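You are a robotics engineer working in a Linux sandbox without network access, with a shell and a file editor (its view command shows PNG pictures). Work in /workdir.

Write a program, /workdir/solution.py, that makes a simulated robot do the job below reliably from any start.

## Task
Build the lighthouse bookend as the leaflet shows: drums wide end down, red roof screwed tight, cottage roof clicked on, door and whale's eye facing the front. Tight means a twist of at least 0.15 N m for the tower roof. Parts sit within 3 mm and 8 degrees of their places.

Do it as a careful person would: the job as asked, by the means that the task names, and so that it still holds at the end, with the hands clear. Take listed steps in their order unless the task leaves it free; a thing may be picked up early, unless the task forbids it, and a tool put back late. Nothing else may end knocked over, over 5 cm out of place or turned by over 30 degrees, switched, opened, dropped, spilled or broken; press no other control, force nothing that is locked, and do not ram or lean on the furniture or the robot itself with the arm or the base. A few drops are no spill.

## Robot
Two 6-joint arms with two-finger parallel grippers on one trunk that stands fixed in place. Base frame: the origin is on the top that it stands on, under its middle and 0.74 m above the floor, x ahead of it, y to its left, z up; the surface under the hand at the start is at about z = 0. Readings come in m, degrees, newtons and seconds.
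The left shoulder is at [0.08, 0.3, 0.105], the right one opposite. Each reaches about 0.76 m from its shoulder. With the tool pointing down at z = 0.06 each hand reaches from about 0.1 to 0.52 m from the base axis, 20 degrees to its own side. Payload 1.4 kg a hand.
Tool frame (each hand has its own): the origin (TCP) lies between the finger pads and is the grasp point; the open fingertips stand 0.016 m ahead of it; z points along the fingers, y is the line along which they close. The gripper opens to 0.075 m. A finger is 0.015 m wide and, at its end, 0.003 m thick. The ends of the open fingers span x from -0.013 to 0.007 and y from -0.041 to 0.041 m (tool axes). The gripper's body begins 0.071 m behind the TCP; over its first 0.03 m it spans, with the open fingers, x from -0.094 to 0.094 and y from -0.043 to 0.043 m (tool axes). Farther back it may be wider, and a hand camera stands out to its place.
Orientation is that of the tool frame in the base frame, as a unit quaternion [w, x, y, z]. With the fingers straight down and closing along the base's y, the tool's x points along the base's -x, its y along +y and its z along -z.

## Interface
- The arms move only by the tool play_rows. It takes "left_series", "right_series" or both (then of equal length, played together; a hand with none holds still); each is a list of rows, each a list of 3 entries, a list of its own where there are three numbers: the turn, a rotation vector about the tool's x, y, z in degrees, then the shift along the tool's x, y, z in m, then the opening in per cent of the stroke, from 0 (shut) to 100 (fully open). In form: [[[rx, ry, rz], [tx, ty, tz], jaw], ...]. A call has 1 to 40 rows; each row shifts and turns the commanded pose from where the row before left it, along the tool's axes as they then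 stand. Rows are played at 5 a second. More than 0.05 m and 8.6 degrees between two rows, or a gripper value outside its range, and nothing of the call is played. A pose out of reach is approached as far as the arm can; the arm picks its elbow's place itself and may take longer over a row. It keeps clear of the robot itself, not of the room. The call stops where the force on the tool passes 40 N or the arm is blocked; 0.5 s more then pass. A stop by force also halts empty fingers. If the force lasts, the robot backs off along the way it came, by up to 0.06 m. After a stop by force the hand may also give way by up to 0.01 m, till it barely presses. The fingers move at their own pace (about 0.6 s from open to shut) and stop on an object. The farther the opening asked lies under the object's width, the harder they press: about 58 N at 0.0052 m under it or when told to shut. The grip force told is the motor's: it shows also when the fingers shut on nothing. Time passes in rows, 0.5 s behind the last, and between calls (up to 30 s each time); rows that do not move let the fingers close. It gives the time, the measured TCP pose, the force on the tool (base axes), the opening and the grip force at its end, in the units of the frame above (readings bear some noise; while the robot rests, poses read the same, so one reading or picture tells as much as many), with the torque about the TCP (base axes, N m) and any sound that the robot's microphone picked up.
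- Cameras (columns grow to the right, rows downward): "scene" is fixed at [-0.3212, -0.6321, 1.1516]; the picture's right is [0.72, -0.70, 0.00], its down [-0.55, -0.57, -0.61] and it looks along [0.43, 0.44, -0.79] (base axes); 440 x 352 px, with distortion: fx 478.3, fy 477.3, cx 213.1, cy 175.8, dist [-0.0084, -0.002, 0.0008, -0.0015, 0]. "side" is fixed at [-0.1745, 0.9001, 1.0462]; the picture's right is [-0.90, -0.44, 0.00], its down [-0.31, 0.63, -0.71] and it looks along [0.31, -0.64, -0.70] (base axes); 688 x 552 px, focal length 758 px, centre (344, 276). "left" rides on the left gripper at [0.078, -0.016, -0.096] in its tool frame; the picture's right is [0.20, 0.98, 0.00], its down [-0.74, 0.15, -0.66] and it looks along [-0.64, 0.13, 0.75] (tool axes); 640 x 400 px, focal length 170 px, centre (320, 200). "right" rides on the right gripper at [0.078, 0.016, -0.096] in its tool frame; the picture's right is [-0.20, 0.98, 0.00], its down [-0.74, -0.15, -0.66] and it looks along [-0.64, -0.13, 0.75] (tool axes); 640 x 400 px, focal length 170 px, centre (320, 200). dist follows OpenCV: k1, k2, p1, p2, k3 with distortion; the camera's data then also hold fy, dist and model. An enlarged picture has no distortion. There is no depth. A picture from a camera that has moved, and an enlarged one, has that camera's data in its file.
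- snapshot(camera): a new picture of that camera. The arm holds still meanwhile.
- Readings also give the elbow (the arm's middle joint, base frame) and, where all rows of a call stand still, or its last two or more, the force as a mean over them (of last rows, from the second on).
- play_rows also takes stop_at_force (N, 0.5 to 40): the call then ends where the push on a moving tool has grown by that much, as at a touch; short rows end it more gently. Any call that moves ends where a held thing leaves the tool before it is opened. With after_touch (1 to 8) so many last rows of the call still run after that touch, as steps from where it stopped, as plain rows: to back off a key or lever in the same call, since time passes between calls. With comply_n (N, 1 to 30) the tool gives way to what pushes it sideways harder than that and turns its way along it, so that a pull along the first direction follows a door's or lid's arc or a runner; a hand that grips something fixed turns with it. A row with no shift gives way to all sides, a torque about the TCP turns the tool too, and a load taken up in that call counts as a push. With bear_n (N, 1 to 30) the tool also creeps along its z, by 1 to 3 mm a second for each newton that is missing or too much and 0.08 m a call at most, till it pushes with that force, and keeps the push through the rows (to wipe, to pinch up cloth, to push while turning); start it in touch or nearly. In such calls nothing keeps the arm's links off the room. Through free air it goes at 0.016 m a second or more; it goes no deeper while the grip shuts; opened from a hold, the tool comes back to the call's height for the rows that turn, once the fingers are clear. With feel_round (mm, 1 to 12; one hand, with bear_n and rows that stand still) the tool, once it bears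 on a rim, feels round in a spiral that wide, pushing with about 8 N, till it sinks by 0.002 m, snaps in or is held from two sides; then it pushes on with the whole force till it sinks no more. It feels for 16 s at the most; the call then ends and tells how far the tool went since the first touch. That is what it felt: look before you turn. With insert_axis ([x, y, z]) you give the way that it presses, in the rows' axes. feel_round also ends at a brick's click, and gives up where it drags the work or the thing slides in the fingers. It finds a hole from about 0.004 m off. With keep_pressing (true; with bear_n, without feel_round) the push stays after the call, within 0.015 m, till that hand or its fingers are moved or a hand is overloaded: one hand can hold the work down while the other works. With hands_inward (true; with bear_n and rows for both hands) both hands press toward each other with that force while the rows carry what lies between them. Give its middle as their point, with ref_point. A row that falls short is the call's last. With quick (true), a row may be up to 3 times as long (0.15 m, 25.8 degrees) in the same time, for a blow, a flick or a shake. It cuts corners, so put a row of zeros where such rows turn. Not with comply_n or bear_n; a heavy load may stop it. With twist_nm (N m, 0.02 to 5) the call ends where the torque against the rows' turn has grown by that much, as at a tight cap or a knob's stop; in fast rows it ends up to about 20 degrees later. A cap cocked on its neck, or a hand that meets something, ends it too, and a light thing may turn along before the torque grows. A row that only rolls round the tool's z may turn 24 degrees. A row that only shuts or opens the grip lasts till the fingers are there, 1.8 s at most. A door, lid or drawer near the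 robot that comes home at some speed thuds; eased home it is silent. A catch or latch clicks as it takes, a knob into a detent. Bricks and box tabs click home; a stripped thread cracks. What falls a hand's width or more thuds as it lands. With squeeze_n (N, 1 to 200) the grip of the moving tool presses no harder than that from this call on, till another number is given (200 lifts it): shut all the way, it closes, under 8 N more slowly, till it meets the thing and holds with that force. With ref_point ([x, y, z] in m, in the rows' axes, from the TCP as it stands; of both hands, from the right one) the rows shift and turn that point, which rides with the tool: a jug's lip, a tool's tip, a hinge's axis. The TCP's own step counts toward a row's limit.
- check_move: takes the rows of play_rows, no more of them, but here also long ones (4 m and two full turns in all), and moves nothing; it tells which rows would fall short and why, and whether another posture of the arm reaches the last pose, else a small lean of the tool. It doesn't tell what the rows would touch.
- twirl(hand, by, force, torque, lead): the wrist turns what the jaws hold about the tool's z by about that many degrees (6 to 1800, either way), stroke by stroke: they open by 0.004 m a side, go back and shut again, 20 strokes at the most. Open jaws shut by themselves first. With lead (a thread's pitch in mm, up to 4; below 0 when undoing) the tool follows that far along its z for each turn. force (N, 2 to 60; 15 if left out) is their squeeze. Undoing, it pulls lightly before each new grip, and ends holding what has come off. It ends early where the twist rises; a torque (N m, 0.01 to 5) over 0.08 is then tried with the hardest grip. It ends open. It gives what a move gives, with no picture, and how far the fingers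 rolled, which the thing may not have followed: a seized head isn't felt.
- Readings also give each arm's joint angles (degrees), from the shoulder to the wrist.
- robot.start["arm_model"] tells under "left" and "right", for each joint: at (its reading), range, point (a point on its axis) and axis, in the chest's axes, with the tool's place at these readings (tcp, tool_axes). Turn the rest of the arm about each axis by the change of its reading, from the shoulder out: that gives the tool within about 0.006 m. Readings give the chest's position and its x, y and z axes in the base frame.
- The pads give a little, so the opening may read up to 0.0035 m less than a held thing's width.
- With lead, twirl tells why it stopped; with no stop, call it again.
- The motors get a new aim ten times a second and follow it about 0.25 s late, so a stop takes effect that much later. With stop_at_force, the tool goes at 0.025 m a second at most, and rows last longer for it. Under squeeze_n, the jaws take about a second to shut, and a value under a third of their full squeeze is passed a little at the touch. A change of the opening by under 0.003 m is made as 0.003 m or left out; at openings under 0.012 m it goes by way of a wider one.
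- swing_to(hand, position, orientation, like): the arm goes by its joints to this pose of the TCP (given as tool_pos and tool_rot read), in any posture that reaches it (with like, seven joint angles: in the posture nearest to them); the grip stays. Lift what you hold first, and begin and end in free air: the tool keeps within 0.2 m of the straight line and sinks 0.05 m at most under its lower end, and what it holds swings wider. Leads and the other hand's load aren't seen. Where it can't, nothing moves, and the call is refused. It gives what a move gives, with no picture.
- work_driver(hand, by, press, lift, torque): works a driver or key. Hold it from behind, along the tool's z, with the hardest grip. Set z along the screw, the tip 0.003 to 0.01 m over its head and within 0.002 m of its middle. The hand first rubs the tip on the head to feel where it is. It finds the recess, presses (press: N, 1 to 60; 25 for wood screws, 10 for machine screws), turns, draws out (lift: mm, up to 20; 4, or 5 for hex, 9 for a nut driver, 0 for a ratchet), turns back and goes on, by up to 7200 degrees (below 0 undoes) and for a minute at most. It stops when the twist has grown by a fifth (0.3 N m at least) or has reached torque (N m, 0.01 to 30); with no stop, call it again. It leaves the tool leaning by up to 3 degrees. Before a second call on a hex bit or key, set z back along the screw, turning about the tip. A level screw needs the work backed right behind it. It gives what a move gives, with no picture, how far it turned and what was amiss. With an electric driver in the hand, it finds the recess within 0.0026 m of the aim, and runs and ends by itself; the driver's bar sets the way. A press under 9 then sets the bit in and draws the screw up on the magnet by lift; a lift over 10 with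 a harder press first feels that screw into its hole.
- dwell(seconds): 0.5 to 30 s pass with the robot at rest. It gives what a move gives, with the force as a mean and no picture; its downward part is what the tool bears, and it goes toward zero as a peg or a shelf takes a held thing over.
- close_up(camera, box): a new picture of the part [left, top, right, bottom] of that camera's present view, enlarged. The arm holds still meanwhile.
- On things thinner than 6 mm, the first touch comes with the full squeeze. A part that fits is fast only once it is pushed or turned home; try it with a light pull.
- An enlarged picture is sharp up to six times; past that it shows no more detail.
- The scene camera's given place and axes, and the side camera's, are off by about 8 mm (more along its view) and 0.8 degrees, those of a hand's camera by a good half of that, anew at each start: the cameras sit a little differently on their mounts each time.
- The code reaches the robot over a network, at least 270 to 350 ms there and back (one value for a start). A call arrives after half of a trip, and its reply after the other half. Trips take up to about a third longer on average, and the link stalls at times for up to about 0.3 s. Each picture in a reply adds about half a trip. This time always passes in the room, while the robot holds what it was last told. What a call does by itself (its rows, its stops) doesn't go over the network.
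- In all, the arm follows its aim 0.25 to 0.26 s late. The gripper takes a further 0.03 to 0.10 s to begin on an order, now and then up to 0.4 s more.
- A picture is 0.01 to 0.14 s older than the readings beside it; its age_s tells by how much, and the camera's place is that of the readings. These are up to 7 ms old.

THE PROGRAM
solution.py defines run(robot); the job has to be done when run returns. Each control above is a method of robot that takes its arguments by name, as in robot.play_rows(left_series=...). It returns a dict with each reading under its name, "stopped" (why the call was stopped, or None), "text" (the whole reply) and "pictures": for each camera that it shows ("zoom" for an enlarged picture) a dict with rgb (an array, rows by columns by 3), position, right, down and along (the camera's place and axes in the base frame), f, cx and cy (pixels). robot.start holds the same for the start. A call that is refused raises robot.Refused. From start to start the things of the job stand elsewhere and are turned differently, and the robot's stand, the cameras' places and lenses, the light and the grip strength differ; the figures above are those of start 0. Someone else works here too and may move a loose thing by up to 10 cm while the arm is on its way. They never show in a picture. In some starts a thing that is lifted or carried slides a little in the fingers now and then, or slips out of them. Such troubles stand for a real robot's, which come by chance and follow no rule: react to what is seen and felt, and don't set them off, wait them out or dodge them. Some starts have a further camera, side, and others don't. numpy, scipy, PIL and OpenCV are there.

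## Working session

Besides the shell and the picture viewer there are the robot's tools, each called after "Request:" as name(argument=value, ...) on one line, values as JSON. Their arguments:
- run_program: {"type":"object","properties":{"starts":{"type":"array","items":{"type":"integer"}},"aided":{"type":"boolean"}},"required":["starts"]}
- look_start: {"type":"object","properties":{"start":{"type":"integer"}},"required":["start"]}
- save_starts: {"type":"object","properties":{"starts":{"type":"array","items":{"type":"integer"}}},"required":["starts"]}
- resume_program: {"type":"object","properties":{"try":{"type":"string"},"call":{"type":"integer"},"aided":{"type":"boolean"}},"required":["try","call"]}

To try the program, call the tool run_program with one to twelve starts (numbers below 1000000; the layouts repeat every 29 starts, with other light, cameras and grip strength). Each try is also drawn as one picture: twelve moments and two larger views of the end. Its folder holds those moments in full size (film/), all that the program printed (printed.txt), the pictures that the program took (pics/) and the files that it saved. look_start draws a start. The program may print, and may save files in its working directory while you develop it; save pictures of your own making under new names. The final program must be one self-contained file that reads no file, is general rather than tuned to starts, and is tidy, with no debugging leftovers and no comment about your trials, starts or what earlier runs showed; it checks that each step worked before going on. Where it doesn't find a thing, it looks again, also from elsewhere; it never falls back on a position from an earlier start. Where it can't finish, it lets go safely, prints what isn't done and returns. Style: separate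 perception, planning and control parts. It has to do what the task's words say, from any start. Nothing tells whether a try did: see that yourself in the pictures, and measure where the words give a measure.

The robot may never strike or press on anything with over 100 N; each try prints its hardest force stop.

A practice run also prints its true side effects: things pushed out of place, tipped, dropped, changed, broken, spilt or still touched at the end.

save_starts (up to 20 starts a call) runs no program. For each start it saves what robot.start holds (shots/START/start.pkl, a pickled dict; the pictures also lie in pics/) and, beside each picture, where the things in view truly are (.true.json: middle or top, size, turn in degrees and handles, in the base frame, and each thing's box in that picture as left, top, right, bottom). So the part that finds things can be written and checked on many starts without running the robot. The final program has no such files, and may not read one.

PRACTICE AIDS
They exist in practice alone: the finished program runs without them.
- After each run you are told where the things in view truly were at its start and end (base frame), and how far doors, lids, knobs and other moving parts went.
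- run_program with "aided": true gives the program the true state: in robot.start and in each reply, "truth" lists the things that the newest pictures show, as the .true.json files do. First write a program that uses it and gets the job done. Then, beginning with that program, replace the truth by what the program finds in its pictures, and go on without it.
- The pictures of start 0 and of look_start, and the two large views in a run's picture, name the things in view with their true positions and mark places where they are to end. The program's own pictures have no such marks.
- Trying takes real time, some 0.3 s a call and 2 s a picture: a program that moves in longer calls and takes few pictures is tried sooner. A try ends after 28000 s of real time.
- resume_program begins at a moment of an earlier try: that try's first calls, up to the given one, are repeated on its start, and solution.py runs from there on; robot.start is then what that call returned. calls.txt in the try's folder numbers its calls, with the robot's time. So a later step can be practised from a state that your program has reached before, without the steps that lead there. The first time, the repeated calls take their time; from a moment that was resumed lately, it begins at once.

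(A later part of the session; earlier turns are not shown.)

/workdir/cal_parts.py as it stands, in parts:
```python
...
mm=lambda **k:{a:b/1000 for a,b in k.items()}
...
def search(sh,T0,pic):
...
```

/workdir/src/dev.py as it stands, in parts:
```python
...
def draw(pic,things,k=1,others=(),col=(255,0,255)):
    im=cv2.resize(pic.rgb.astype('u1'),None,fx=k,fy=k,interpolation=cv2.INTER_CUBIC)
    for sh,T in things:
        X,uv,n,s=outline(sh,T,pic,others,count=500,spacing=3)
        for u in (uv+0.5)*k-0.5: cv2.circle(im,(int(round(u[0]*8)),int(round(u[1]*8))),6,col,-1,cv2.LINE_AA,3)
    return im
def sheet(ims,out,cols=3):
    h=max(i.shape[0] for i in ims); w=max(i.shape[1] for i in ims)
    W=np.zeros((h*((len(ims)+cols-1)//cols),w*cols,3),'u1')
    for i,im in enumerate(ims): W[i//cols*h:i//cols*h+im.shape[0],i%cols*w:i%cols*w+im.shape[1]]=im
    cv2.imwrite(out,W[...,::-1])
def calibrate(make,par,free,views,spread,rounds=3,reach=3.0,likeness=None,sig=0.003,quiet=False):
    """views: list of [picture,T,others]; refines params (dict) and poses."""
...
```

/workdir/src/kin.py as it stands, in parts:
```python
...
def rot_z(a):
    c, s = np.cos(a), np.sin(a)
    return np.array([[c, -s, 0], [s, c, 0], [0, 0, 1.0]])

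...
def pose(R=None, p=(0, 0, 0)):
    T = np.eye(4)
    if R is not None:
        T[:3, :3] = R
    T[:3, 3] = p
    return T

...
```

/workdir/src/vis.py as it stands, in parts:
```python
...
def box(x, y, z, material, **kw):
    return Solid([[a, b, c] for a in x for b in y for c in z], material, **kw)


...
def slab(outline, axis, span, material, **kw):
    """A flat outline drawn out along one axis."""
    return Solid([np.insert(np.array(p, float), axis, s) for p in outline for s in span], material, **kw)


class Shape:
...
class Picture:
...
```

Request:
run_program(starts=[29,32,34,37,40,44,47,48,50,52,55,56])

```text
start 29: the program ran to its end; ended at 88 s after 94 calls; force stops 0; side effects: none; picture: runs/011_start29/film.png
truly, at the start (base frame, m): bookend base middle [0.381, -0.058, 0.083], turned 99.0 degrees; rock disc middle [0.166, 0.26, 0.007], turned 73.0 degrees; large red drum middle [0.355, 0.315, 0.018], turned -90.0 degrees; large white drum middle [0.355, 0.23, 0.018], turned -90.0 degrees; small red drum middle [0.336, 0.129, 0.016], turned 65.0 degrees; small white drum middle [0.265, 0.315, 0.016], turned -90.0 degrees; gallery disc middle [0.371, 0.453, 0.006], turned 93.0 degrees; lantern drum middle [0.445, 0.187, 0.016], turned -90.0 degrees; toy cottage middle [0.258, -0.284, 0.023], turned -101.0 degrees; toy whale middle [0.234, -0.399, 0.027], turned -101.0 degrees; tower roof middle [0.445, 0.273, 0.022], turned -90.0 degrees; cottage roof middle [0.365, -0.306, 0.017], turned -101.0 degrees; tower tray middle [0.355, 0.23, 0.006], turned -90.0 degrees; island tray middle [0.324, -0.359, 0.01], turned -101.0 degrees; lighthouse bookend leaflet middle [0.625, -0.048, 0.133], turned -91.0 degrees
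truly, at the end (base frame, m): bookend base middle [0.381, -0.058, 0.083], turned 99.0 degrees; rock disc middle [0.166, 0.26, 0.007], turned 73.0 degrees; large red drum middle [0.355, 0.315, 0.018], turned -90.0 degrees; large white drum middle [0.355, 0.23, 0.018], turned -90.0 degrees; small red drum middle [0.336, 0.129, 0.016], turned 65.0 degrees; small white drum middle [0.265, 0.315, 0.016], turned -90.0 degrees; gallery disc middle [0.371, 0.453, 0.006], turned 93.0 degrees; lantern drum middle [0.445, 0.187, 0.016], turned -90.0 degrees; toy cottage middle [0.258, -0.284, 0.023], turned -101.0 degrees; toy whale middle [0.234, -0.399, 0.027], turned -101.0 degrees; tower roof middle [0.445, 0.273, 0.022], turned -90.0 degrees; cottage roof middle [0.365, -0.306, 0.017], turned -101.0 degrees; island tray middle [0.324, -0.359, 0.01], turned -101.0 degrees; tower tray middle [0.355, 0.23, 0.006], turned -90.0 degrees

start 32: the program ran to its end; ended at 89 s after 94 calls; force stops 0; side effects: none; picture: runs/011_start32/film.png
truly, at the start (base frame, m): bookend base middle [0.392, 0.256, 0.083], turned -80.0 degrees; rock disc middle [0.156, 0.269, 0.007], turned 75.0 degrees; large red drum middle [0.355, 0.615, 0.018], turned -90.0 degrees; large white drum middle [0.339, 0.52, 0.018], turned 153.0 degrees; small red drum middle [0.355, 0.445, 0.016], turned -90.0 degrees; small white drum middle [0.265, 0.615, 0.016], turned -90.0 degrees; gallery disc middle [0.236, 0.741, 0.006], turned 145.0 degrees; lantern drum middle [0.445, 0.487, 0.016], turned -90.0 degrees; toy cottage middle [0.185, -0.03, 0.023], turned -79.0 degrees; toy whale middle [0.208, -0.145, 0.027], turned -79.0 degrees; tower roof middle [0.445,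 0.573, 0.022], turned -90.0 degrees; cottage roof middle [0.293, -0.009, 0.017], turned -79.0 degrees; tower tray middle [0.355, 0.53, 0.006], turned -90.0 degrees; island tray middle [0.275, -0.074, 0.01], turned -79.0 degrees
truly, at the end (base frame, m): bookend base middle [0.392, 0.256, 0.083], turned -80.0 degrees; rock disc middle [0.156, 0.269, 0.007], turned 75.0 degrees; large red drum middle [0.355, 0.615, 0.018], turned -90.0 degrees; large white drum middle [0.339, 0.52, 0.018], turned 153.0 degrees; small red drum middle [0.355, 0.445, 0.016], turned -90.0 degrees; small white drum middle [0.265, 0.615, 0.016], turned -90.0 degrees; gallery disc middle [0.236, 0.741, 0.006], turned 145.0 degrees; lantern drum middle [0.445, 0.487, 0.016], turned -90.0 degrees; toy cottage middle [0.185, -0.03, 0.023], turned -79.0 degrees; toy whale middle [0.208, -0.145, 0.027], turned -79.0 degrees; tower roof middle [0.445, 0.573, 0.022], turned -90.0 degrees; cottage roof middle [0.293, -0.009, 0.017], turned -79.0 degrees; tower tray middle [0.355, 0.53, 0.006], turned -90.0 degrees; island tray middle [0.275, -0.074, 0.01], turned -79.0 degrees

start 34: the program ran to its end; ended at 88 s after 94 calls; force stops 0; side effects: none; picture: runs/011_start34/film.png
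truly, at the start (base frame, m): bookend base middle [0.255, 0.0, 0.083], turned 10.0 degrees; rock disc middle [0.289, -0.136, 0.007], turned 12.0 degrees; large red drum middle [0.338, 0.345, 0.018], turned -86.0 degrees; large white drum middle [0.344, 0.26, 0.018], turned -86.0 degrees; small red drum middle [0.359, 0.185, 0.016], turned -68.0 degrees; small white drum middle [0.248, 0.338, 0.016], turned -86.0 degrees; gallery disc middle [0.617, 0.184, 0.006], turned -170.0 degrees; lantern drum middle [0.437, 0.223, 0.016], turned -86.0 degrees; toy cottage middle [0.204, -0.254, 0.023], turned -22.0 degrees; toy whale middle [0.206, -0.384, 0.027], turned -89.0 degrees; tower roof middle [0.431, 0.309, 0.022], turned -86.0 degrees; cottage roof middle [0.318, -0.239, 0.017], turned -134.0 degrees; tower tray middle [0.344, 0.26, 0.006], turned -86.0 degrees; island tray middle [0.285, -0.325, 0.01], turned -89.0 degrees; lighthouse bookend leaflet middle [0.624, -0.097, 0.133], turned -89.0 degrees
truly, at the end (base frame, m): bookend base middle [0.255, 0.0, 0.083], turned 10.0 degrees; rock disc middle [0.289, -0.136, 0.007], turned 12.0 degrees; large red drum middle [0.338, 0.345, 0.018], turned -86.0 degrees; large white drum middle [0.344, 0.26, 0.018], turned -86.0 degrees; small red drum middle [0.359, 0.185, 0.016], turned -68.0 degrees; small white drum middle [0.248, 0.338, 0.016], turned -86.0 degrees; gallery disc middle [0.617, 0.184, 0.006], turned -170.0 degrees; lantern drum middle [0.437, 0.223, 0.016], turned -86.0 degrees; toy cottage middle [0.204, -0.254, 0.023], turned -22.0 degrees; toy whale middle [0.206, -0.384, 0.027], turned -89.0 degrees; tower roof middle [0.431, 0.309, 0.022], turned -86.0 degrees; cottage roof middle [0.318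, -0.239, 0.017], turned -134.0 degrees; island tray middle [0.285, -0.325, 0.01], turned -89.0 degrees; tower tray middle [0.344, 0.26, 0.006], turned -86.0 degrees

start 37: the program ran to its end; ended at 85 s after 94 calls; force stops 0; side effects: none; picture: runs/011_start37/film.png
truly, at the start (base frame, m): bookend base middle [0.297, 0.237, 0.083], turned -163.0 degrees; rock disc middle [0.231, 0.414, 0.013], turned -76.0 degrees; large red drum middle [0.275, 0.601, 0.018], turned -76.0 degrees; large white drum middle [0.297, 0.519, 0.018], turned -76.0 degrees; small red drum middle [0.328, 0.43, 0.016], turned 19.0 degrees; small white drum middle [0.22, 0.573, 0.016], turned 16.0 degrees; gallery disc middle [0.53, 0.611, 0.006], turned 154.0 degrees; lantern drum middle [0.394, 0.5, 0.016], turned -76.0 degrees; toy cottage middle [0.23, -0.019, 0.023], turned -92.0 degrees; toy whale middle [0.227, -0.073, 0.025], turned 22.0 degrees; tower roof middle [0.373, 0.583, 0.022], turned -76.0 degrees; cottage roof middle [0.329, -0.039, 0.017], turned 78.0 degrees; tower tray middle [0.297, 0.519, 0.006], turned -76.0 degrees; island tray middle [0.307, -0.082, 0.01], turned -92.0 degrees
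truly, at the end (base frame, m): bookend base middle [0.297, 0.237, 0.083], turned -163.0 degrees; rock disc middle [0.231, 0.414, 0.013], turned -76.0 degrees; large red drum middle [0.275, 0.601, 0.018], turned -76.0 degrees; large white drum middle [0.297, 0.519, 0.018], turned -76.0 degrees; small red drum middle [0.328, 0.43, 0.016], turned 19.0 degrees; small white drum middle [0.22, 0.573, 0.016], turned 16.0 degrees; gallery disc middle [0.53, 0.611, 0.006], turned 154.0 degrees; lantern drum middle [0.394, 0.5, 0.016], turned -76.0 degrees; toy cottage middle [0.23, -0.019, 0.023], turned -92.0 degrees; toy whale middle [0.227, -0.073, 0.025], turned 22.0 degrees; tower roof middle [0.373, 0.583, 0.022], turned -76.0 degrees; cottage roof middle [0.329, -0.039, 0.017], turned 78.0 degrees; tower tray middle [0.297, 0.519, 0.006], turned -76.0 degrees; island tray middle [0.307, -0.082, 0.01], turned -92.0 degrees

start 40: the program ran to its end; ended at 93 s after 94 calls; force stops 0; side effects: none; picture: runs/011_start40/film.png
truly, at the start (base frame, m): bookend base middle [0.248, 0.124, 0.083], turned -161.0 degrees; rock disc middle [0.172, 0.305, 0.007], turned -40.0 degrees; large red drum middle [0.288, 0.544, 0.018], turned -94.0 degrees; large white drum middle [0.281, 0.459, 0.018], turned -94.0 degrees; small red drum middle [0.275, 0.375, 0.016], turned -94.0 degrees; small white drum middle [0.218, 0.566, 0.016], turned -5.0 degrees; gallery disc middle [0.104, 0.502, 0.006], turned -6.0 degrees; lantern drum middle [0.368, 0.41, 0.016], turned -94.0 degrees; toy cottage middle [0.231, -0.076, 0.023], turned -93.0 degrees; toy whale middle [0.249, -0.133, 0.025], turned 26.0 degrees; tower roof middle [0.374, 0.496,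 0.022], turned -94.0 degrees; cottage roof middle [0.359, -0.104, 0.017], turned -114.0 degrees; lighthouse bookend leaflet middle [0.611, 0.259, 0.133], turned -88.0 degrees; island tray middle [0.307, -0.141, 0.01], turned -93.0 degrees; tower tray middle [0.281, 0.459, 0.006], turned -94.0 degrees
truly, at the end (base frame, m): bookend base middle [0.248, 0.124, 0.083], turned -161.0 degrees; rock disc middle [0.172, 0.305, 0.007], turned -40.0 degrees; large red drum middle [0.288, 0.544, 0.018], turned -94.0 degrees; large white drum middle [0.281, 0.459, 0.018], turned -94.0 degrees; small red drum middle [0.275, 0.375, 0.016], turned -94.0 degrees; small white drum middle [0.218, 0.566, 0.016], turned -5.0 degrees; gallery disc middle [0.104, 0.502, 0.006], turned -6.0 degrees; lantern drum middle [0.368, 0.41, 0.016], turned -94.0 degrees; toy cottage middle [0.231, -0.076, 0.023], turned -93.0 degrees; toy whale middle [0.249, -0.133, 0.025], turned 26.0 degrees; tower roof middle [0.374, 0.496, 0.022], turned -94.0 degrees; cottage roof middle [0.359, -0.104, 0.017], turned -114.0 degrees; tower tray middle [0.281, 0.459, 0.006], turned -94.0 degrees; island tray middle [0.307, -0.141, 0.01], turned -93.0 degrees

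start 44: the program ran to its end; ended at 97 s after 94 calls; force stops 0; side effects: none; picture: runs/011_start44/film.png
truly, at the start (base frame, m): bookend base middle [0.246, -0.086, 0.083], turned 166.0 degrees; rock disc middle [0.099, 0.161, 0.007], turned -59.0 degrees; large red drum middle [0.355, 0.315, 0.018], turned -90.0 degrees; large white drum middle [0.355, 0.23, 0.018], turned -90.0 degrees; small red drum middle [0.348, 0.134, 0.016], turned 0.0 degrees; small white drum middle [0.281, 0.301, 0.016], turned -31.0 degrees; gallery disc middle [0.329, 0.429, 0.006], turned 141.0 degrees; lantern drum middle [0.434, 0.168, 0.016], turned 131.0 degrees; toy cottage middle [0.228, -0.31, 0.023], turned -93.0 degrees; toy whale middle [0.229, -0.381, 0.025], turned 153.0 degrees; tower roof middle [0.445, 0.273, 0.022], turned -90.0 degrees; cottage roof middle [0.34, -0.332, 0.017], turned 79.0 degrees; tower tray middle [0.355, 0.23, 0.006], turned -90.0 degrees; island tray middle [0.305, -0.374, 0.01], turned -93.0 degrees; lighthouse bookend leaflet middle [0.619, -0.156, 0.133], turned -93.0 degrees
truly, at the end (base frame, m): bookend base middle [0.246, -0.086, 0.083], turned 166.0 degrees; rock disc middle [0.099, 0.161, 0.007], turned -59.0 degrees; large red drum middle [0.355, 0.315, 0.018], turned -90.0 degrees; large white drum middle [0.355, 0.23, 0.018], turned -90.0 degrees; small red drum middle [0.348, 0.134, 0.016], turned 0.0 degrees; small white drum middle [0.281, 0.301, 0.016], turned -31.0 degrees; gallery disc middle [0.329, 0.429, 0.006], turned 141.0 degrees; lantern drum middle [0.434, 0.168, 0.016], turned 131.0 degrees; toy cottage middle [0.228, -0.31, 0.023], turned -93.0 degrees; toy whale middle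 [0.229, -0.381, 0.025], turned 153.0 degrees; tower roof middle [0.445, 0.273, 0.022], turned -90.0 degrees; cottage roof middle [0.34, -0.332, 0.017], turned 79.0 degrees; island tray middle [0.305, -0.374, 0.01], turned -93.0 degrees; tower tray middle [0.355, 0.23, 0.006], turned -90.0 degrees

start 47: the program ran to its end; ended at 94 s after 94 calls; force stops 0; side effects: none; picture: runs/011_start47/film.png
truly, at the start (base frame, m): bookend base middle [0.359, 0.275, 0.083], turned -169.0 degrees; rock disc middle [0.393, 0.715, 0.007], turned -43.0 degrees; large red drum middle [0.291, 0.625, 0.018], turned 81.0 degrees; large white drum middle [0.276, 0.522, 0.018], turned -87.0 degrees; small red drum middle [0.281, 0.437, 0.016], turned -87.0 degrees; small white drum middle [0.182, 0.603, 0.016], turned -87.0 degrees; gallery disc middle [0.481, 0.54, 0.006], turned 8.0 degrees; lantern drum middle [0.368, 0.484, 0.016], turned -87.0 degrees; toy cottage middle [0.229, 0.068, 0.023], turned -80.0 degrees; toy whale middle [0.176, -0.057, 0.027], turned -108.0 degrees; tower roof middle [0.364, 0.57, 0.022], turned -87.0 degrees; cottage roof middle [0.328, 0.016, 0.017], turned 165.0 degrees; tower tray middle [0.276, 0.522, 0.006], turned -87.0 degrees; island tray middle [0.27, -0.026, 0.01], turned -108.0 degrees
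truly, at the end (base frame, m): bookend base middle [0.359, 0.275, 0.083], turned -169.0 degrees; rock disc middle [0.393, 0.715, 0.007], turned -43.0 degrees; large red drum middle [0.291, 0.625, 0.018], turned 81.0 degrees; large white drum middle [0.276, 0.522, 0.018], turned -87.0 degrees; small red drum middle [0.281, 0.437, 0.016], turned -87.0 degrees; small white drum middle [0.182, 0.603, 0.016], turned -87.0 degrees; gallery disc middle [0.481, 0.54, 0.006], turned 8.0 degrees; lantern drum middle [0.368, 0.484, 0.016], turned -87.0 degrees; toy cottage middle [0.229, 0.068, 0.023], turned -80.0 degrees; toy whale middle [0.176, -0.057, 0.027], turned -108.0 degrees; tower roof middle [0.364, 0.57, 0.022], turned -87.0 degrees; cottage roof middle [0.328, 0.016, 0.017], turned 165.0 degrees; tower tray middle [0.276, 0.522, 0.006], turned -87.0 degrees

start 48: the program ran to its end; ended at 87 s after 94 calls; force stops 0; side effects: none; picture: runs/011_start48/film.png
truly, at the start (base frame, m): bookend base middle [0.262, -0.046, 0.083], turned -52.0 degrees; rock disc middle [0.332, 0.455, 0.007], turned -105.0 degrees; large red drum middle [0.305, 0.315, 0.018], turned -90.0 degrees; large white drum middle [0.321, 0.225, 0.018], turned 24.0 degrees; small red drum middle [0.305, 0.145, 0.016], turned -90.0 degrees; small white drum middle [0.215, 0.315, 0.016], turned -90.0 degrees; gallery disc middle [0.237, 0.153, 0.012], turned 129.0 degrees; lantern drum middle [0.395, 0.187, 0.016], turned -90.0 degrees; toy cottage middle [0.216, -0.306, 0.023], turned -89.0 degrees; toy whale middle [0.221, -0.374, 0.025], turned 169.0 degrees; tower roof middle [0.395, 0.273, 0.022], turned -90.0 degrees; cottage roof middle [0.311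, -0.297, 0.017], turned 54.0 degrees; tower tray middle [0.305, 0.23, 0.006], turned -90.0 degrees; island tray middle [0.297, -0.365, 0.01], turned -89.0 degrees; lighthouse bookend leaflet middle [0.574, -0.05, 0.133], turned -90.0 degrees
truly, at the end (base frame, m): bookend base middle [0.184, -0.097, 0.083], turned -52.0 degrees; rock disc middle [0.332, 0.455, 0.007], turned -105.0 degrees; large red drum middle [0.305, 0.315, 0.018], turned -90.0 degrees; large white drum middle [0.321, 0.225, 0.018], turned 24.0 degrees; small red drum middle [0.305, 0.145, 0.016], turned -90.0 degrees; small white drum middle [0.215, 0.315, 0.016], turned -90.0 degrees; gallery disc middle [0.237, 0.153, 0.012], turned 129.0 degrees; lantern drum middle [0.395, 0.187, 0.016], turned -90.0 degrees; toy cottage middle [0.216, -0.306, 0.023], turned -89.0 degrees; toy whale middle [0.221, -0.374, 0.025], turned 169.0 degrees; tower roof middle [0.395, 0.273, 0.022], turned -90.0 degrees; cottage roof middle [0.311, -0.297, 0.017], turned 54.0 degrees; island tray middle [0.297, -0.365, 0.01], turned -89.0 degrees; tower tray middle [0.305, 0.23, 0.006], turned -90.0 degrees

start 50: the program ran to its end; ended at 93 s after 94 calls; force stops 0; side effects: none; picture: runs/011_start50/film.png
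truly, at the start (base frame, m): bookend base middle [0.288, -0.049, 0.083], turned 126.0 degrees; rock disc middle [0.279, 0.167, 0.013], turned 2.0 degrees; large red drum middle [0.355, 0.315, 0.018], turned -90.0 degrees; large white drum middle [0.341, 0.241, 0.018], turned -162.0 degrees; small red drum middle [0.355, 0.145, 0.016], turned -90.0 degrees; small white drum middle [0.265, 0.315, 0.016], turned -90.0 degrees; gallery disc middle [0.155, 0.421, 0.006], turned 60.0 degrees; lantern drum middle [0.445, 0.187, 0.016], turned -90.0 degrees; toy cottage middle [0.229, -0.292, 0.023], turned -96.0 degrees; toy whale middle [0.218, -0.409, 0.027], turned -96.0 degrees; tower roof middle [0.437, 0.259, 0.022], turned 144.0 degrees; cottage roof middle [0.339, -0.303, 0.017], turned -96.0 degrees; tower tray middle [0.355, 0.23, 0.006], turned -90.0 degrees; island tray middle [0.303, -0.359, 0.01], turned -96.0 degrees; lighthouse bookend leaflet middle [0.626, -0.059, 0.133], turned -90.0 degrees
truly, at the end (base frame, m): bookend base middle [0.288, -0.049, 0.083], turned 126.0 degrees; rock disc middle [0.279, 0.167, 0.013], turned 2.0 degrees; large red drum middle [0.355, 0.315, 0.018], turned -90.0 degrees; large white drum middle [0.341, 0.241, 0.018], turned -162.0 degrees; small red drum middle [0.355, 0.145, 0.016], turned -90.0 degrees; small white drum middle [0.265, 0.315, 0.016], turned -90.0 degrees; gallery disc middle [0.155, 0.421, 0.006], turned 60.0 degrees; lantern drum middle [0.445, 0.187, 0.016], turned -90.0 degrees; toy cottage middle [0.229, -0.292, 0.023], turned -96.0 degrees; toy whale middle [0.218, -0.409, 0.027], turned -96.0 degrees; tower roof middle [0.437, 0.259, 0.022], turned 144.0 degrees; cottage roof middle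 [0.339, -0.303, 0.017], turned -96.0 degrees; island tray middle [0.303, -0.359, 0.01], turned -96.0 degrees; tower tray middle [0.355, 0.23, 0.006], turned -90.0 degrees

start 52: the program ran to its end; ended at 92 s after 94 calls; force stops 0; side effects: none; picture: runs/011_start52/film.png
truly, at the start (base frame, m): bookend base middle [0.318, 0.007, 0.083], turned -4.0 degrees; rock disc middle [0.135, 0.151, 0.007], turned 65.0 degrees; large red drum middle [0.328, 0.435, 0.018], turned -91.0 degrees; large white drum middle [0.314, 0.36, 0.018], turned -125.0 degrees; small red drum middle [0.325, 0.265, 0.016], turned -91.0 degrees; small white drum middle [0.259, 0.431, 0.016], turned 9.0 degrees; gallery disc middle [0.211, 0.368, 0.012], turned 25.0 degrees; lantern drum middle [0.406, 0.303, 0.016], turned -168.0 degrees; toy cottage middle [0.228, -0.2, 0.023], turned 86.0 degrees; toy whale middle [0.234, -0.309, 0.027], turned -92.0 degrees; tower roof middle [0.404, 0.397, 0.022], turned -10.0 degrees; cottage roof middle [0.349, -0.196, 0.017], turned -92.0 degrees; tower tray middle [0.326, 0.35, 0.006], turned -91.0 degrees; island tray middle [0.317, -0.255, 0.01], turned -92.0 degrees; lighthouse bookend leaflet middle [0.608, 0.036, 0.133], turned -90.0 degrees
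truly, at the end (base frame, m): bookend base middle [0.318, 0.007, 0.083], turned -4.0 degrees; rock disc middle [0.135, 0.151, 0.007], turned 65.0 degrees; large red drum middle [0.328, 0.435, 0.018], turned -91.0 degrees; large white drum middle [0.314, 0.36, 0.018], turned -125.0 degrees; small red drum middle [0.325, 0.265, 0.016], turned -91.0 degrees; small white drum middle [0.259, 0.431, 0.016], turned 9.0 degrees; gallery disc middle [0.211, 0.368, 0.012], turned 25.0 degrees; lantern drum middle [0.406, 0.303, 0.016], turned -168.0 degrees; toy cottage middle [0.228, -0.2, 0.023], turned 86.0 degrees; toy whale middle [0.234, -0.309, 0.027], turned -92.0 degrees; tower roof middle [0.404, 0.397, 0.022], turned -10.0 degrees; cottage roof middle [0.349, -0.196, 0.017], turned -92.0 degrees; tower tray middle [0.326, 0.35, 0.006], turned -91.0 degrees; island tray middle [0.317, -0.255, 0.01], turned -92.0 degrees

start 55: the simulator could not run this start; take another

start 56: the program ran to its end; ended at 89 s after 94 calls; force stops 0; side effects: none; picture: runs/011_start56/film.png
truly, at the start (base frame, m): bookend base middle [0.253, 0.293, 0.083], turned -179.0 degrees; rock disc middle [0.207, 0.524, 0.013], turned -105.0 degrees; large red drum middle [0.314, 0.596, 0.018], turned -90.0 degrees; large white drum middle [0.313, 0.493, 0.018], turned 37.0 degrees; small red drum middle [0.314, 0.426, 0.016], turned -90.0 degrees; small white drum middle [0.224, 0.596, 0.016], turned -90.0 degrees; gallery disc middle [0.148, 0.711, 0.006], turned -87.0 degrees; lantern drum middle [0.404, 0.468, 0.016], turned -90.0 degrees; toy cottage middle [0.164, 0.045, 0.023], turned -90.0 degrees; toy whale middle [0.152, -0.028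, 0.026], turned 162.0 degrees; tower roof middle [0.404, 0.554, 0.022], turned -90.0 degrees; cottage roof middle [0.274, 0.045, 0.017], turned -90.0 degrees; tower tray middle [0.314, 0.511, 0.006], turned -90.0 degrees; island tray middle [0.244, -0.015, 0.01], turned -90.0 degrees
truly, at the end (base frame, m): bookend base middle [0.253, 0.293, 0.083], turned -179.0 degrees; rock disc middle [0.207, 0.524, 0.013], turned -105.0 degrees; large red drum middle [0.314, 0.596, 0.018], turned -90.0 degrees; large white drum middle [0.313, 0.493, 0.018], turned 37.0 degrees; small red drum middle [0.314, 0.426, 0.016], turned -90.0 degrees; small white drum middle [0.224, 0.596, 0.016], turned -90.0 degrees; gallery disc middle [0.148, 0.711, 0.006], turned -87.0 degrees; lantern drum middle [0.404, 0.468, 0.016], turned -90.0 degrees; toy cottage middle [0.164, 0.045, 0.023], turned -90.0 degrees; toy whale middle [0.152, -0.028, 0.026], turned 162.0 degrees; tower roof middle [0.404, 0.554, 0.022], turned -90.0 degrees; cottage roof middle [0.274, 0.045, 0.017], turned -90.0 degrees; tower tray middle [0.314, 0.511, 0.006], turned -90.0 degrees
```

```bash
cd /workdir; cat >> src/dev.py <<'E'
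def unpack(p):
    p=dict(p); p['rgb']=cv2.imdecode(p['rgb'],1); return p
def truth_of(s):
    return {x['name']:x for x in json.load(open(glob.glob(f'/workdir/shots/{s%29}/pics/*scene.true.json')[0]))['things']}
SURVEYS=[29,32,34,37,40,44,47,48,50,52,56]
def survey(s):
    log=pickle.load(open(f'/workdir/runs/011_start{s}/survey.pkl','rb'))
    for L in log: L['wide']=unpack(L['wide']); L['tiles']=[unpack(t) for t in L['tiles']]
    return log
E
python3 - <<'E'
import sys; sys.path.insert(0,'src')
from dev import *
ims=[L['wide']['rgb'][:300] for L in survey(29)]+[L['wide']['rgb'][:300] for L in survey(56)[:2]]+[survey(s)[2]['wide']['rgb'][:300] for s in (32,34,37,40,44,47)]
sheet(ims,'tmp/a.png',3)
E
```

```text
(no output)
```

View /workdir/tmp/a.png

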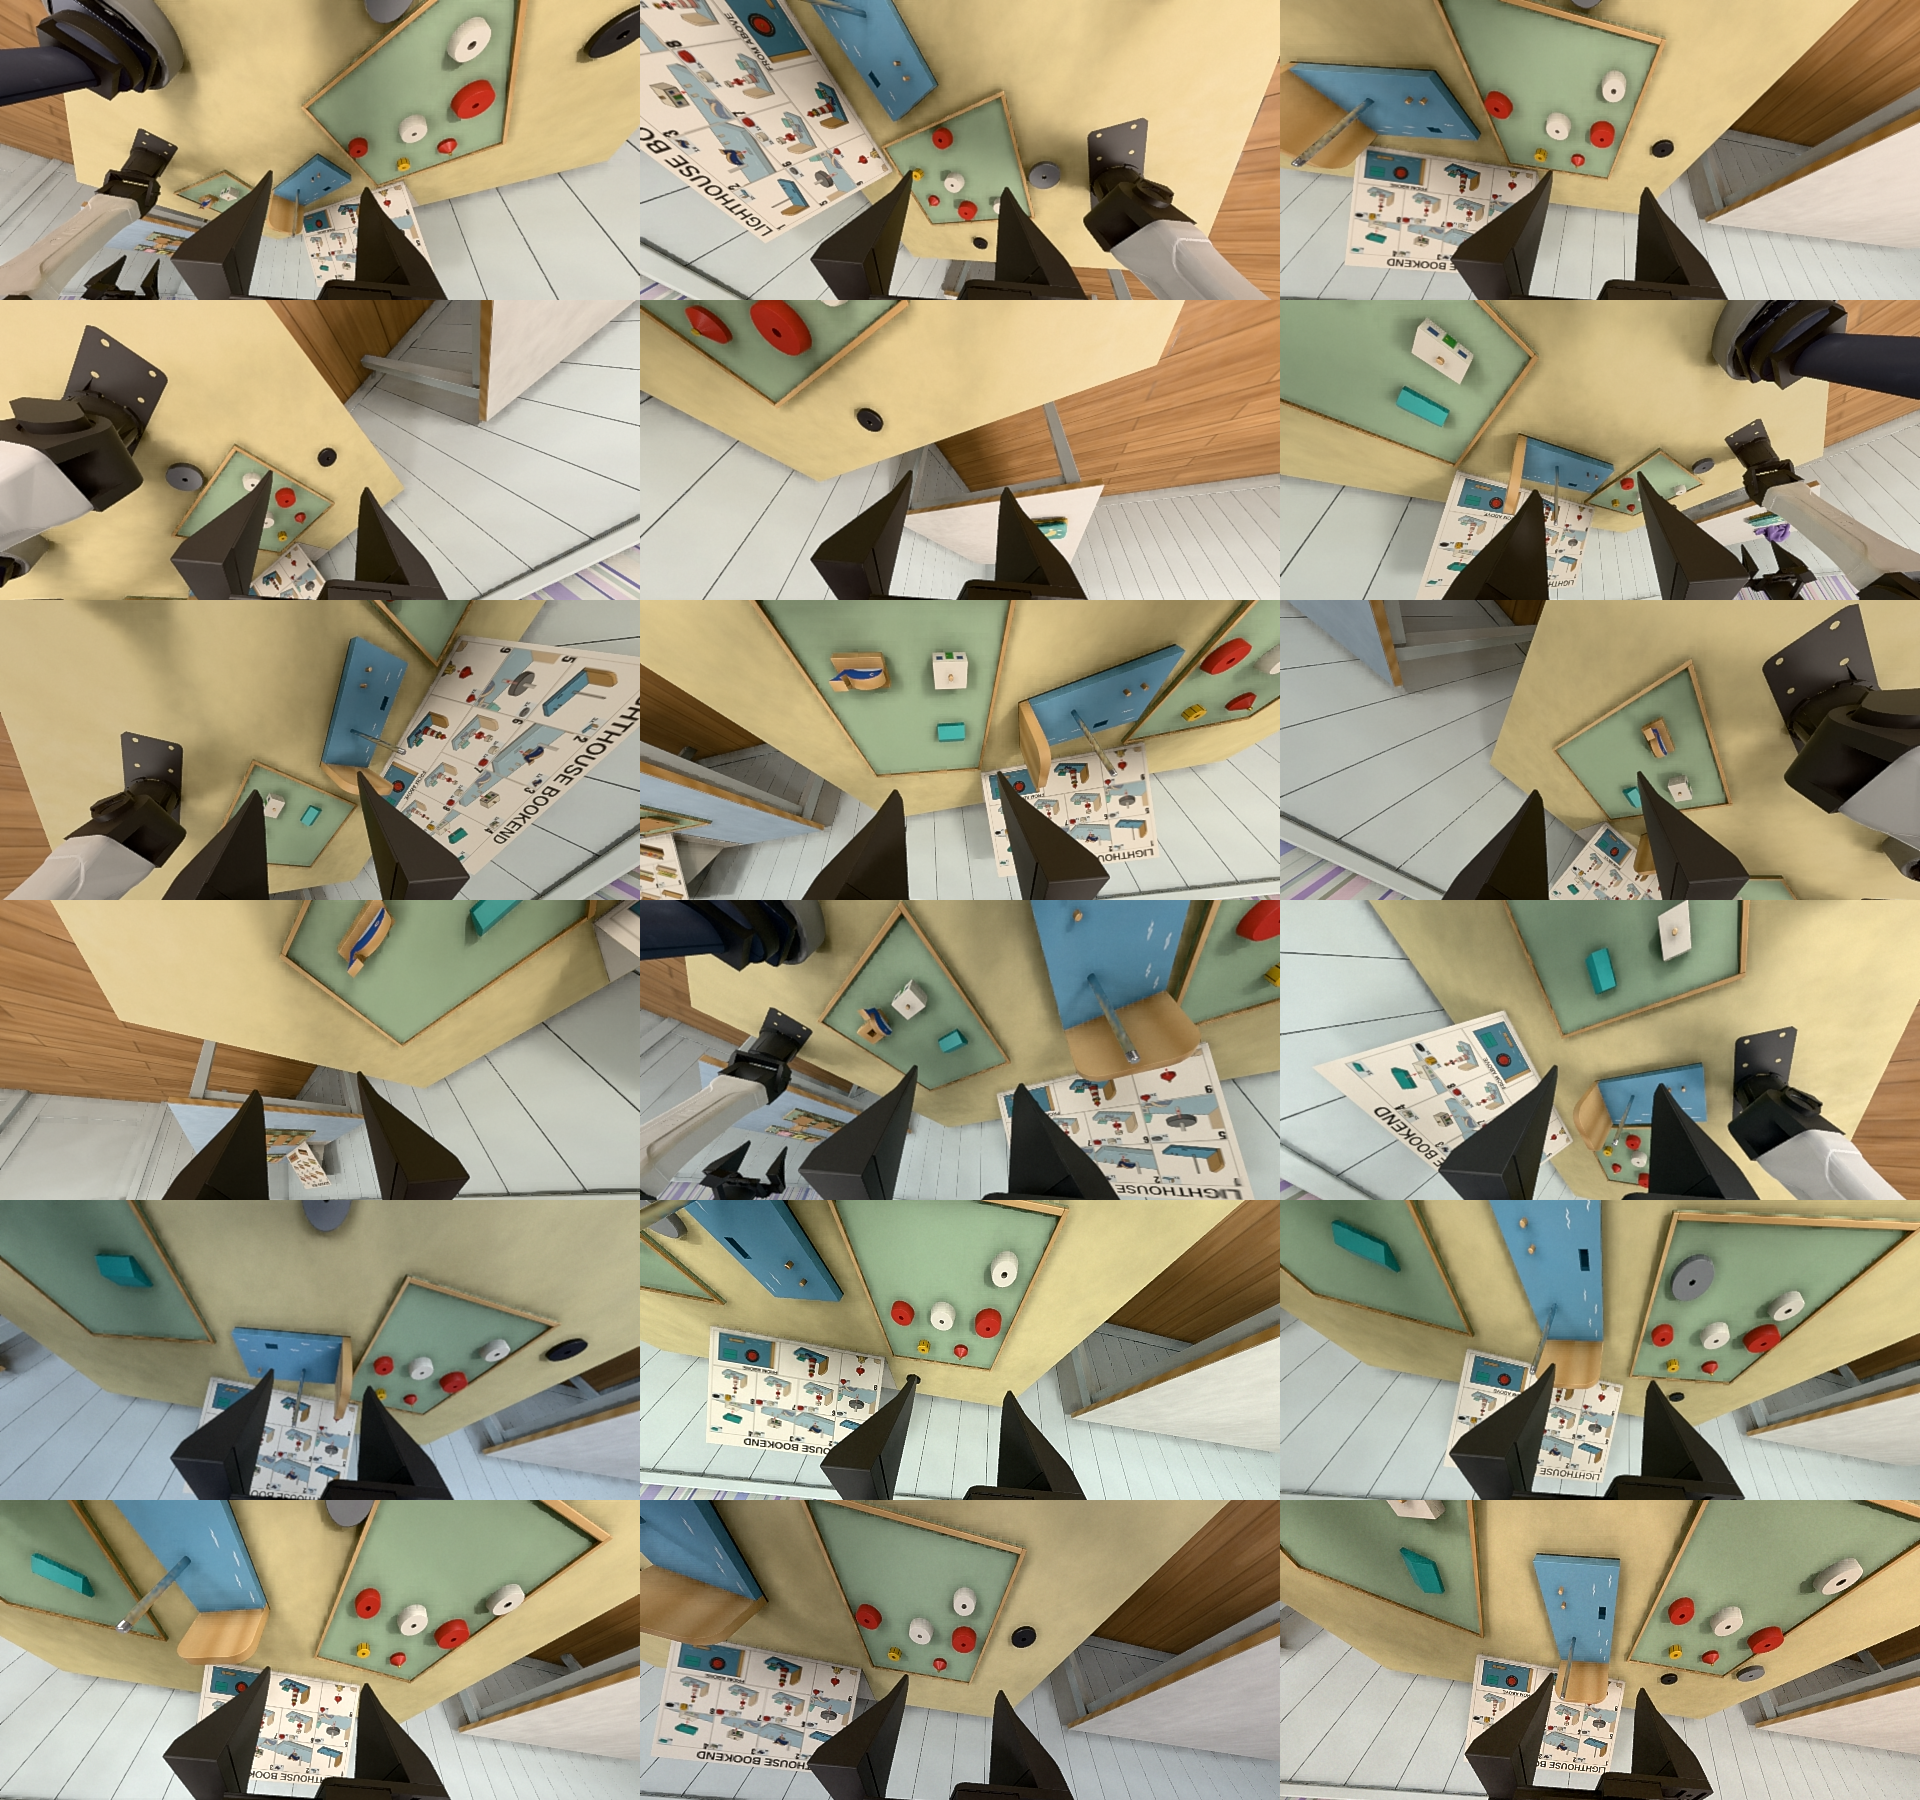

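```bash
cd /workdir; python3 - <<'E'
import sys; sys.path.insert(0,'src')
from dev import *
t=truth_of(9)
for n in ('toy whale','tower tray','island tray','small red drum','gallery disc'): print(t[n])
print([ (truth_of(s)['island tray']['size'],truth_of(s)['tower tray']['size']) for s in (0,1,2,3,8)])
E
cat > cal_whale.py <<'E'
import sys; sys.path.insert(0,'src')
from cal_parts import *
par=mm(t=6,ax=-27.8,bx=-28.5,cx=-27.5,dx=-24.5,ez=20.8,fz=23.9,gz=24.9,hz=24.1,iz=21.6,jx=12,kx=15.5,kz=10.7,lx=21.6,lz=19.1,mx=16.1,mz=26.6,nx=33.1,ox=27.4,px=20.3,ex=-16.5,ey=13.7,er=2.5,tx=12,td=11.6,b1=5.3,b2=8.5)
def make(p):
    M=.001; t=p['t']; N=np.array([0,-1.,0])
    body=[(p['ax'],0),(p['bx'],5*M),(p['cx'],11*M),(p['dx'],16.3*M),(-19.5*M,p['ez']),(-13*M,p['fz']),(-6*M,p['gz']),(M,p['hz']),(7*M,p['iz']),(p['jx'],17.8*M),(p['kx'],p['kz']),(p['kx']+M,0)]
    stem=[(p['kx']-.003,0),(p['px'],0),(p['ox'],p['lz']),(p['lx'],p['lz']),(p['kx'],p['kz'])]
    fluke=[(p['lx'],p['lz']),(p['ox'],p['lz']),(p['nx'],p['mz']),(p['mx'],p['mz'])]
    eye=[(p['ex']+p['er']*np.cos(a),p['ey']+p['er']*np.sin(a)) for a in np.arange(14)*np.pi/7]
    return Shape([slab(o,1,(-t,t),'wood') for o in(body,stem,fluke)]+[slab(o,1,(-t-4e-5,-t),'navy',edges=False) for o in(body,stem,fluke)]+
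      [slab(eye,1,(-t-8e-5,-t),'white',decal=N),box((-p['tx'],p['tx']),(-t,t),(-p['td'],0),'wood')])
if __name__=='__main__':
  V=[]
  for s in (9,23):
    TR,log=pickle.load(open(f'runs/009_start{s}/views.pkl','rb'))
    for L in log:
        if L['name']!='toy whale': continue
        t=TR[L['name']]; B=pose(rot_z(np.radians(t['yaw'])),t['centre'][:2]+[t['foot_top_z'][0]+.012])@pose(None,[-.0023,0,0])
        pic=Picture(L['zoom']); f=search(make(par),inv(pic.given)@B,pic); print(s,round(f.found,2),end='; ')
        if f.found>.55: V.append([pic,f.T,()])
  free=[k for k in par if k not in('b1','b2','gz','ax')]
  par=calibrate(make,par,free,V,[.05,.05,.05,1,1,1],rounds=3,reach=5,quiet=True,sig=.001)
  par=calibrate(make,par,free,V,[.05,.05,.05,1,1,1],rounds=2,reach=2.5,quiet=True,sig=.001)
  sheet([draw(v[0],[(make(par),v[1])],1.5)[60:560,180:800] for v in V[:9]],'tmp/a.png',3)
E
python3 cal_whale.py
```

```text
{'name': 'toy whale', 'centre': [0.292, -0.314, 0.025], 'size': [0.061, 0.012, 0.038], 'yaw': -36.0, 'tilt': 0, 'foot_top_z': [0.006, 0.044], 'box': [270, 134, 279, 152]}
{'name': 'tower tray', 'centre': [0.35, 0.262, 0.006], 'size': [0.27, 0.31, 0.012], 'yaw': -87.0, 'tilt': 0, 'foot_top_z': [0.0, 0.012], 'box': [38, 198, 199, 313]}
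{'name': 'island tray', 'centre': [0.332, -0.291, 0.01], 'size': [0.27, 0.31, 0.02], 'yaw': -82.0, 'tilt': 0, 'foot_top_z': [0.0, 0.02], 'box': [195, 110, 318, 192]}
{'name': 'small red drum', 'centre': [0.355, 0.177, 0.016], 'size': [0.041, 0.039, 0.02], 'yaw': -87.0, 'tilt': 0, 'foot_top_z': [0.006, 0.026]}
{'name': 'gallery disc', 'centre': [0.456, 0.011, 0.006], 'size': [0.046, 0.044, 0.011], 'yaw': 57.0, 'tilt': 0, 'foot_top_z': [0.0, 0.011], 'box': [158, 169, 170, 182]}
[([0.27, 0.31, 0.02], [0.27, 0.31, 0.012]), ([0.27, 0.31, 0.02], [0.27, 0.31, 0.012]), ([0.27, 0.31, 0.02], [0.27, 0.31, 0.012]), ([0.27, 0.31, 0.02], [0.27, 0.31, 0.012]), ([0.27, 0.31, 0.02], [0.27, 0.31, 0.012])]
9 0.83; 9 0.8; 9 0.81; 9 0.73; 9 0.85; 9 0.8; 23 0.66; 23 0.72; 23 0.68; 23 0.68; 23 0.67; 23 0.68; rms 0.51 {'t': 6.18, 'bx': -28.49, 'cx': -27.78, 'dx': -25.08, 'ez': 21.4, 'fz': 24.26, 'hz': 24.13, 'iz': 21.27, 'jx': 11.35, 'kx': 15.77, 'kz': 10.38, 'lx': 21.93, 'lz': 18.71, 'mx': 15.95, 'mz': 26.19, 'nx': 33.4, 'ox': 27.34, 'px': 20.12, 'ex': -16.52, 'ey': 14.1, 'er': 2.48, 'tx': 12.22, 'td': 11.19}
sd {'t': 0.01, 'bx': 0.05, 'cx': 0.05, 'dx': 0.06, 'ez': 0.05, 'fz': 0.05, 'hz': 0.05, 'iz': 0.05, 'jx': 0.06, 'kx': 0.06, 'kz': 0.08, 'lx': 0.07, 'lz': 0.05, 'mx': 0.07, 'mz': 0.04, 'nx': 0.08, 'ox': 0.08, 'px': 0.07, 'ex': 0.05, 'ey': 0.05, 'er': 0.02, 'tx': 0.03, 'td': 0.03}
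rms 0.35 {'t': 6.18, 'bx': -28.49, 'cx': -27.77, 'dx': -25.13, 'ez': 21.4, 'fz': 24.25, 'hz': 24.12, 'iz': 21.26, 'jx': 11.29, 'kx': 15.8, 'kz': 10.42, 'lx': 21.92, 'lz': 18.67, 'mx': 15.98, 'mz': 26.15, 'nx': 33.4, 'ox': 27.34, 'px': 20.1, 'ex': -16.51, 'ey': 14.12, 'er': 2.48, 'tx': 12.24, 'td': 11.18}
sd {'t': 0.01, 'bx': 0.06, 'cx': 0.06, 'dx': 0.07, 'ez': 0.06, 'fz': 0.05, 'hz': 0.06, 'iz': 0.06, 'jx': 0.07, 'kx': 0.07, 'kz': 0.08, 'lx': 0.08, 'lz': 0.05, 'mx': 0.08, 'mz': 0.04, 'nx': 0.09, 'ox': 0.09, 'px': 0.08, 'ex': 0.06, 'ey': 0.05, 'er': 0.03, 'tx': 0.04, 'td': 0.04}
```

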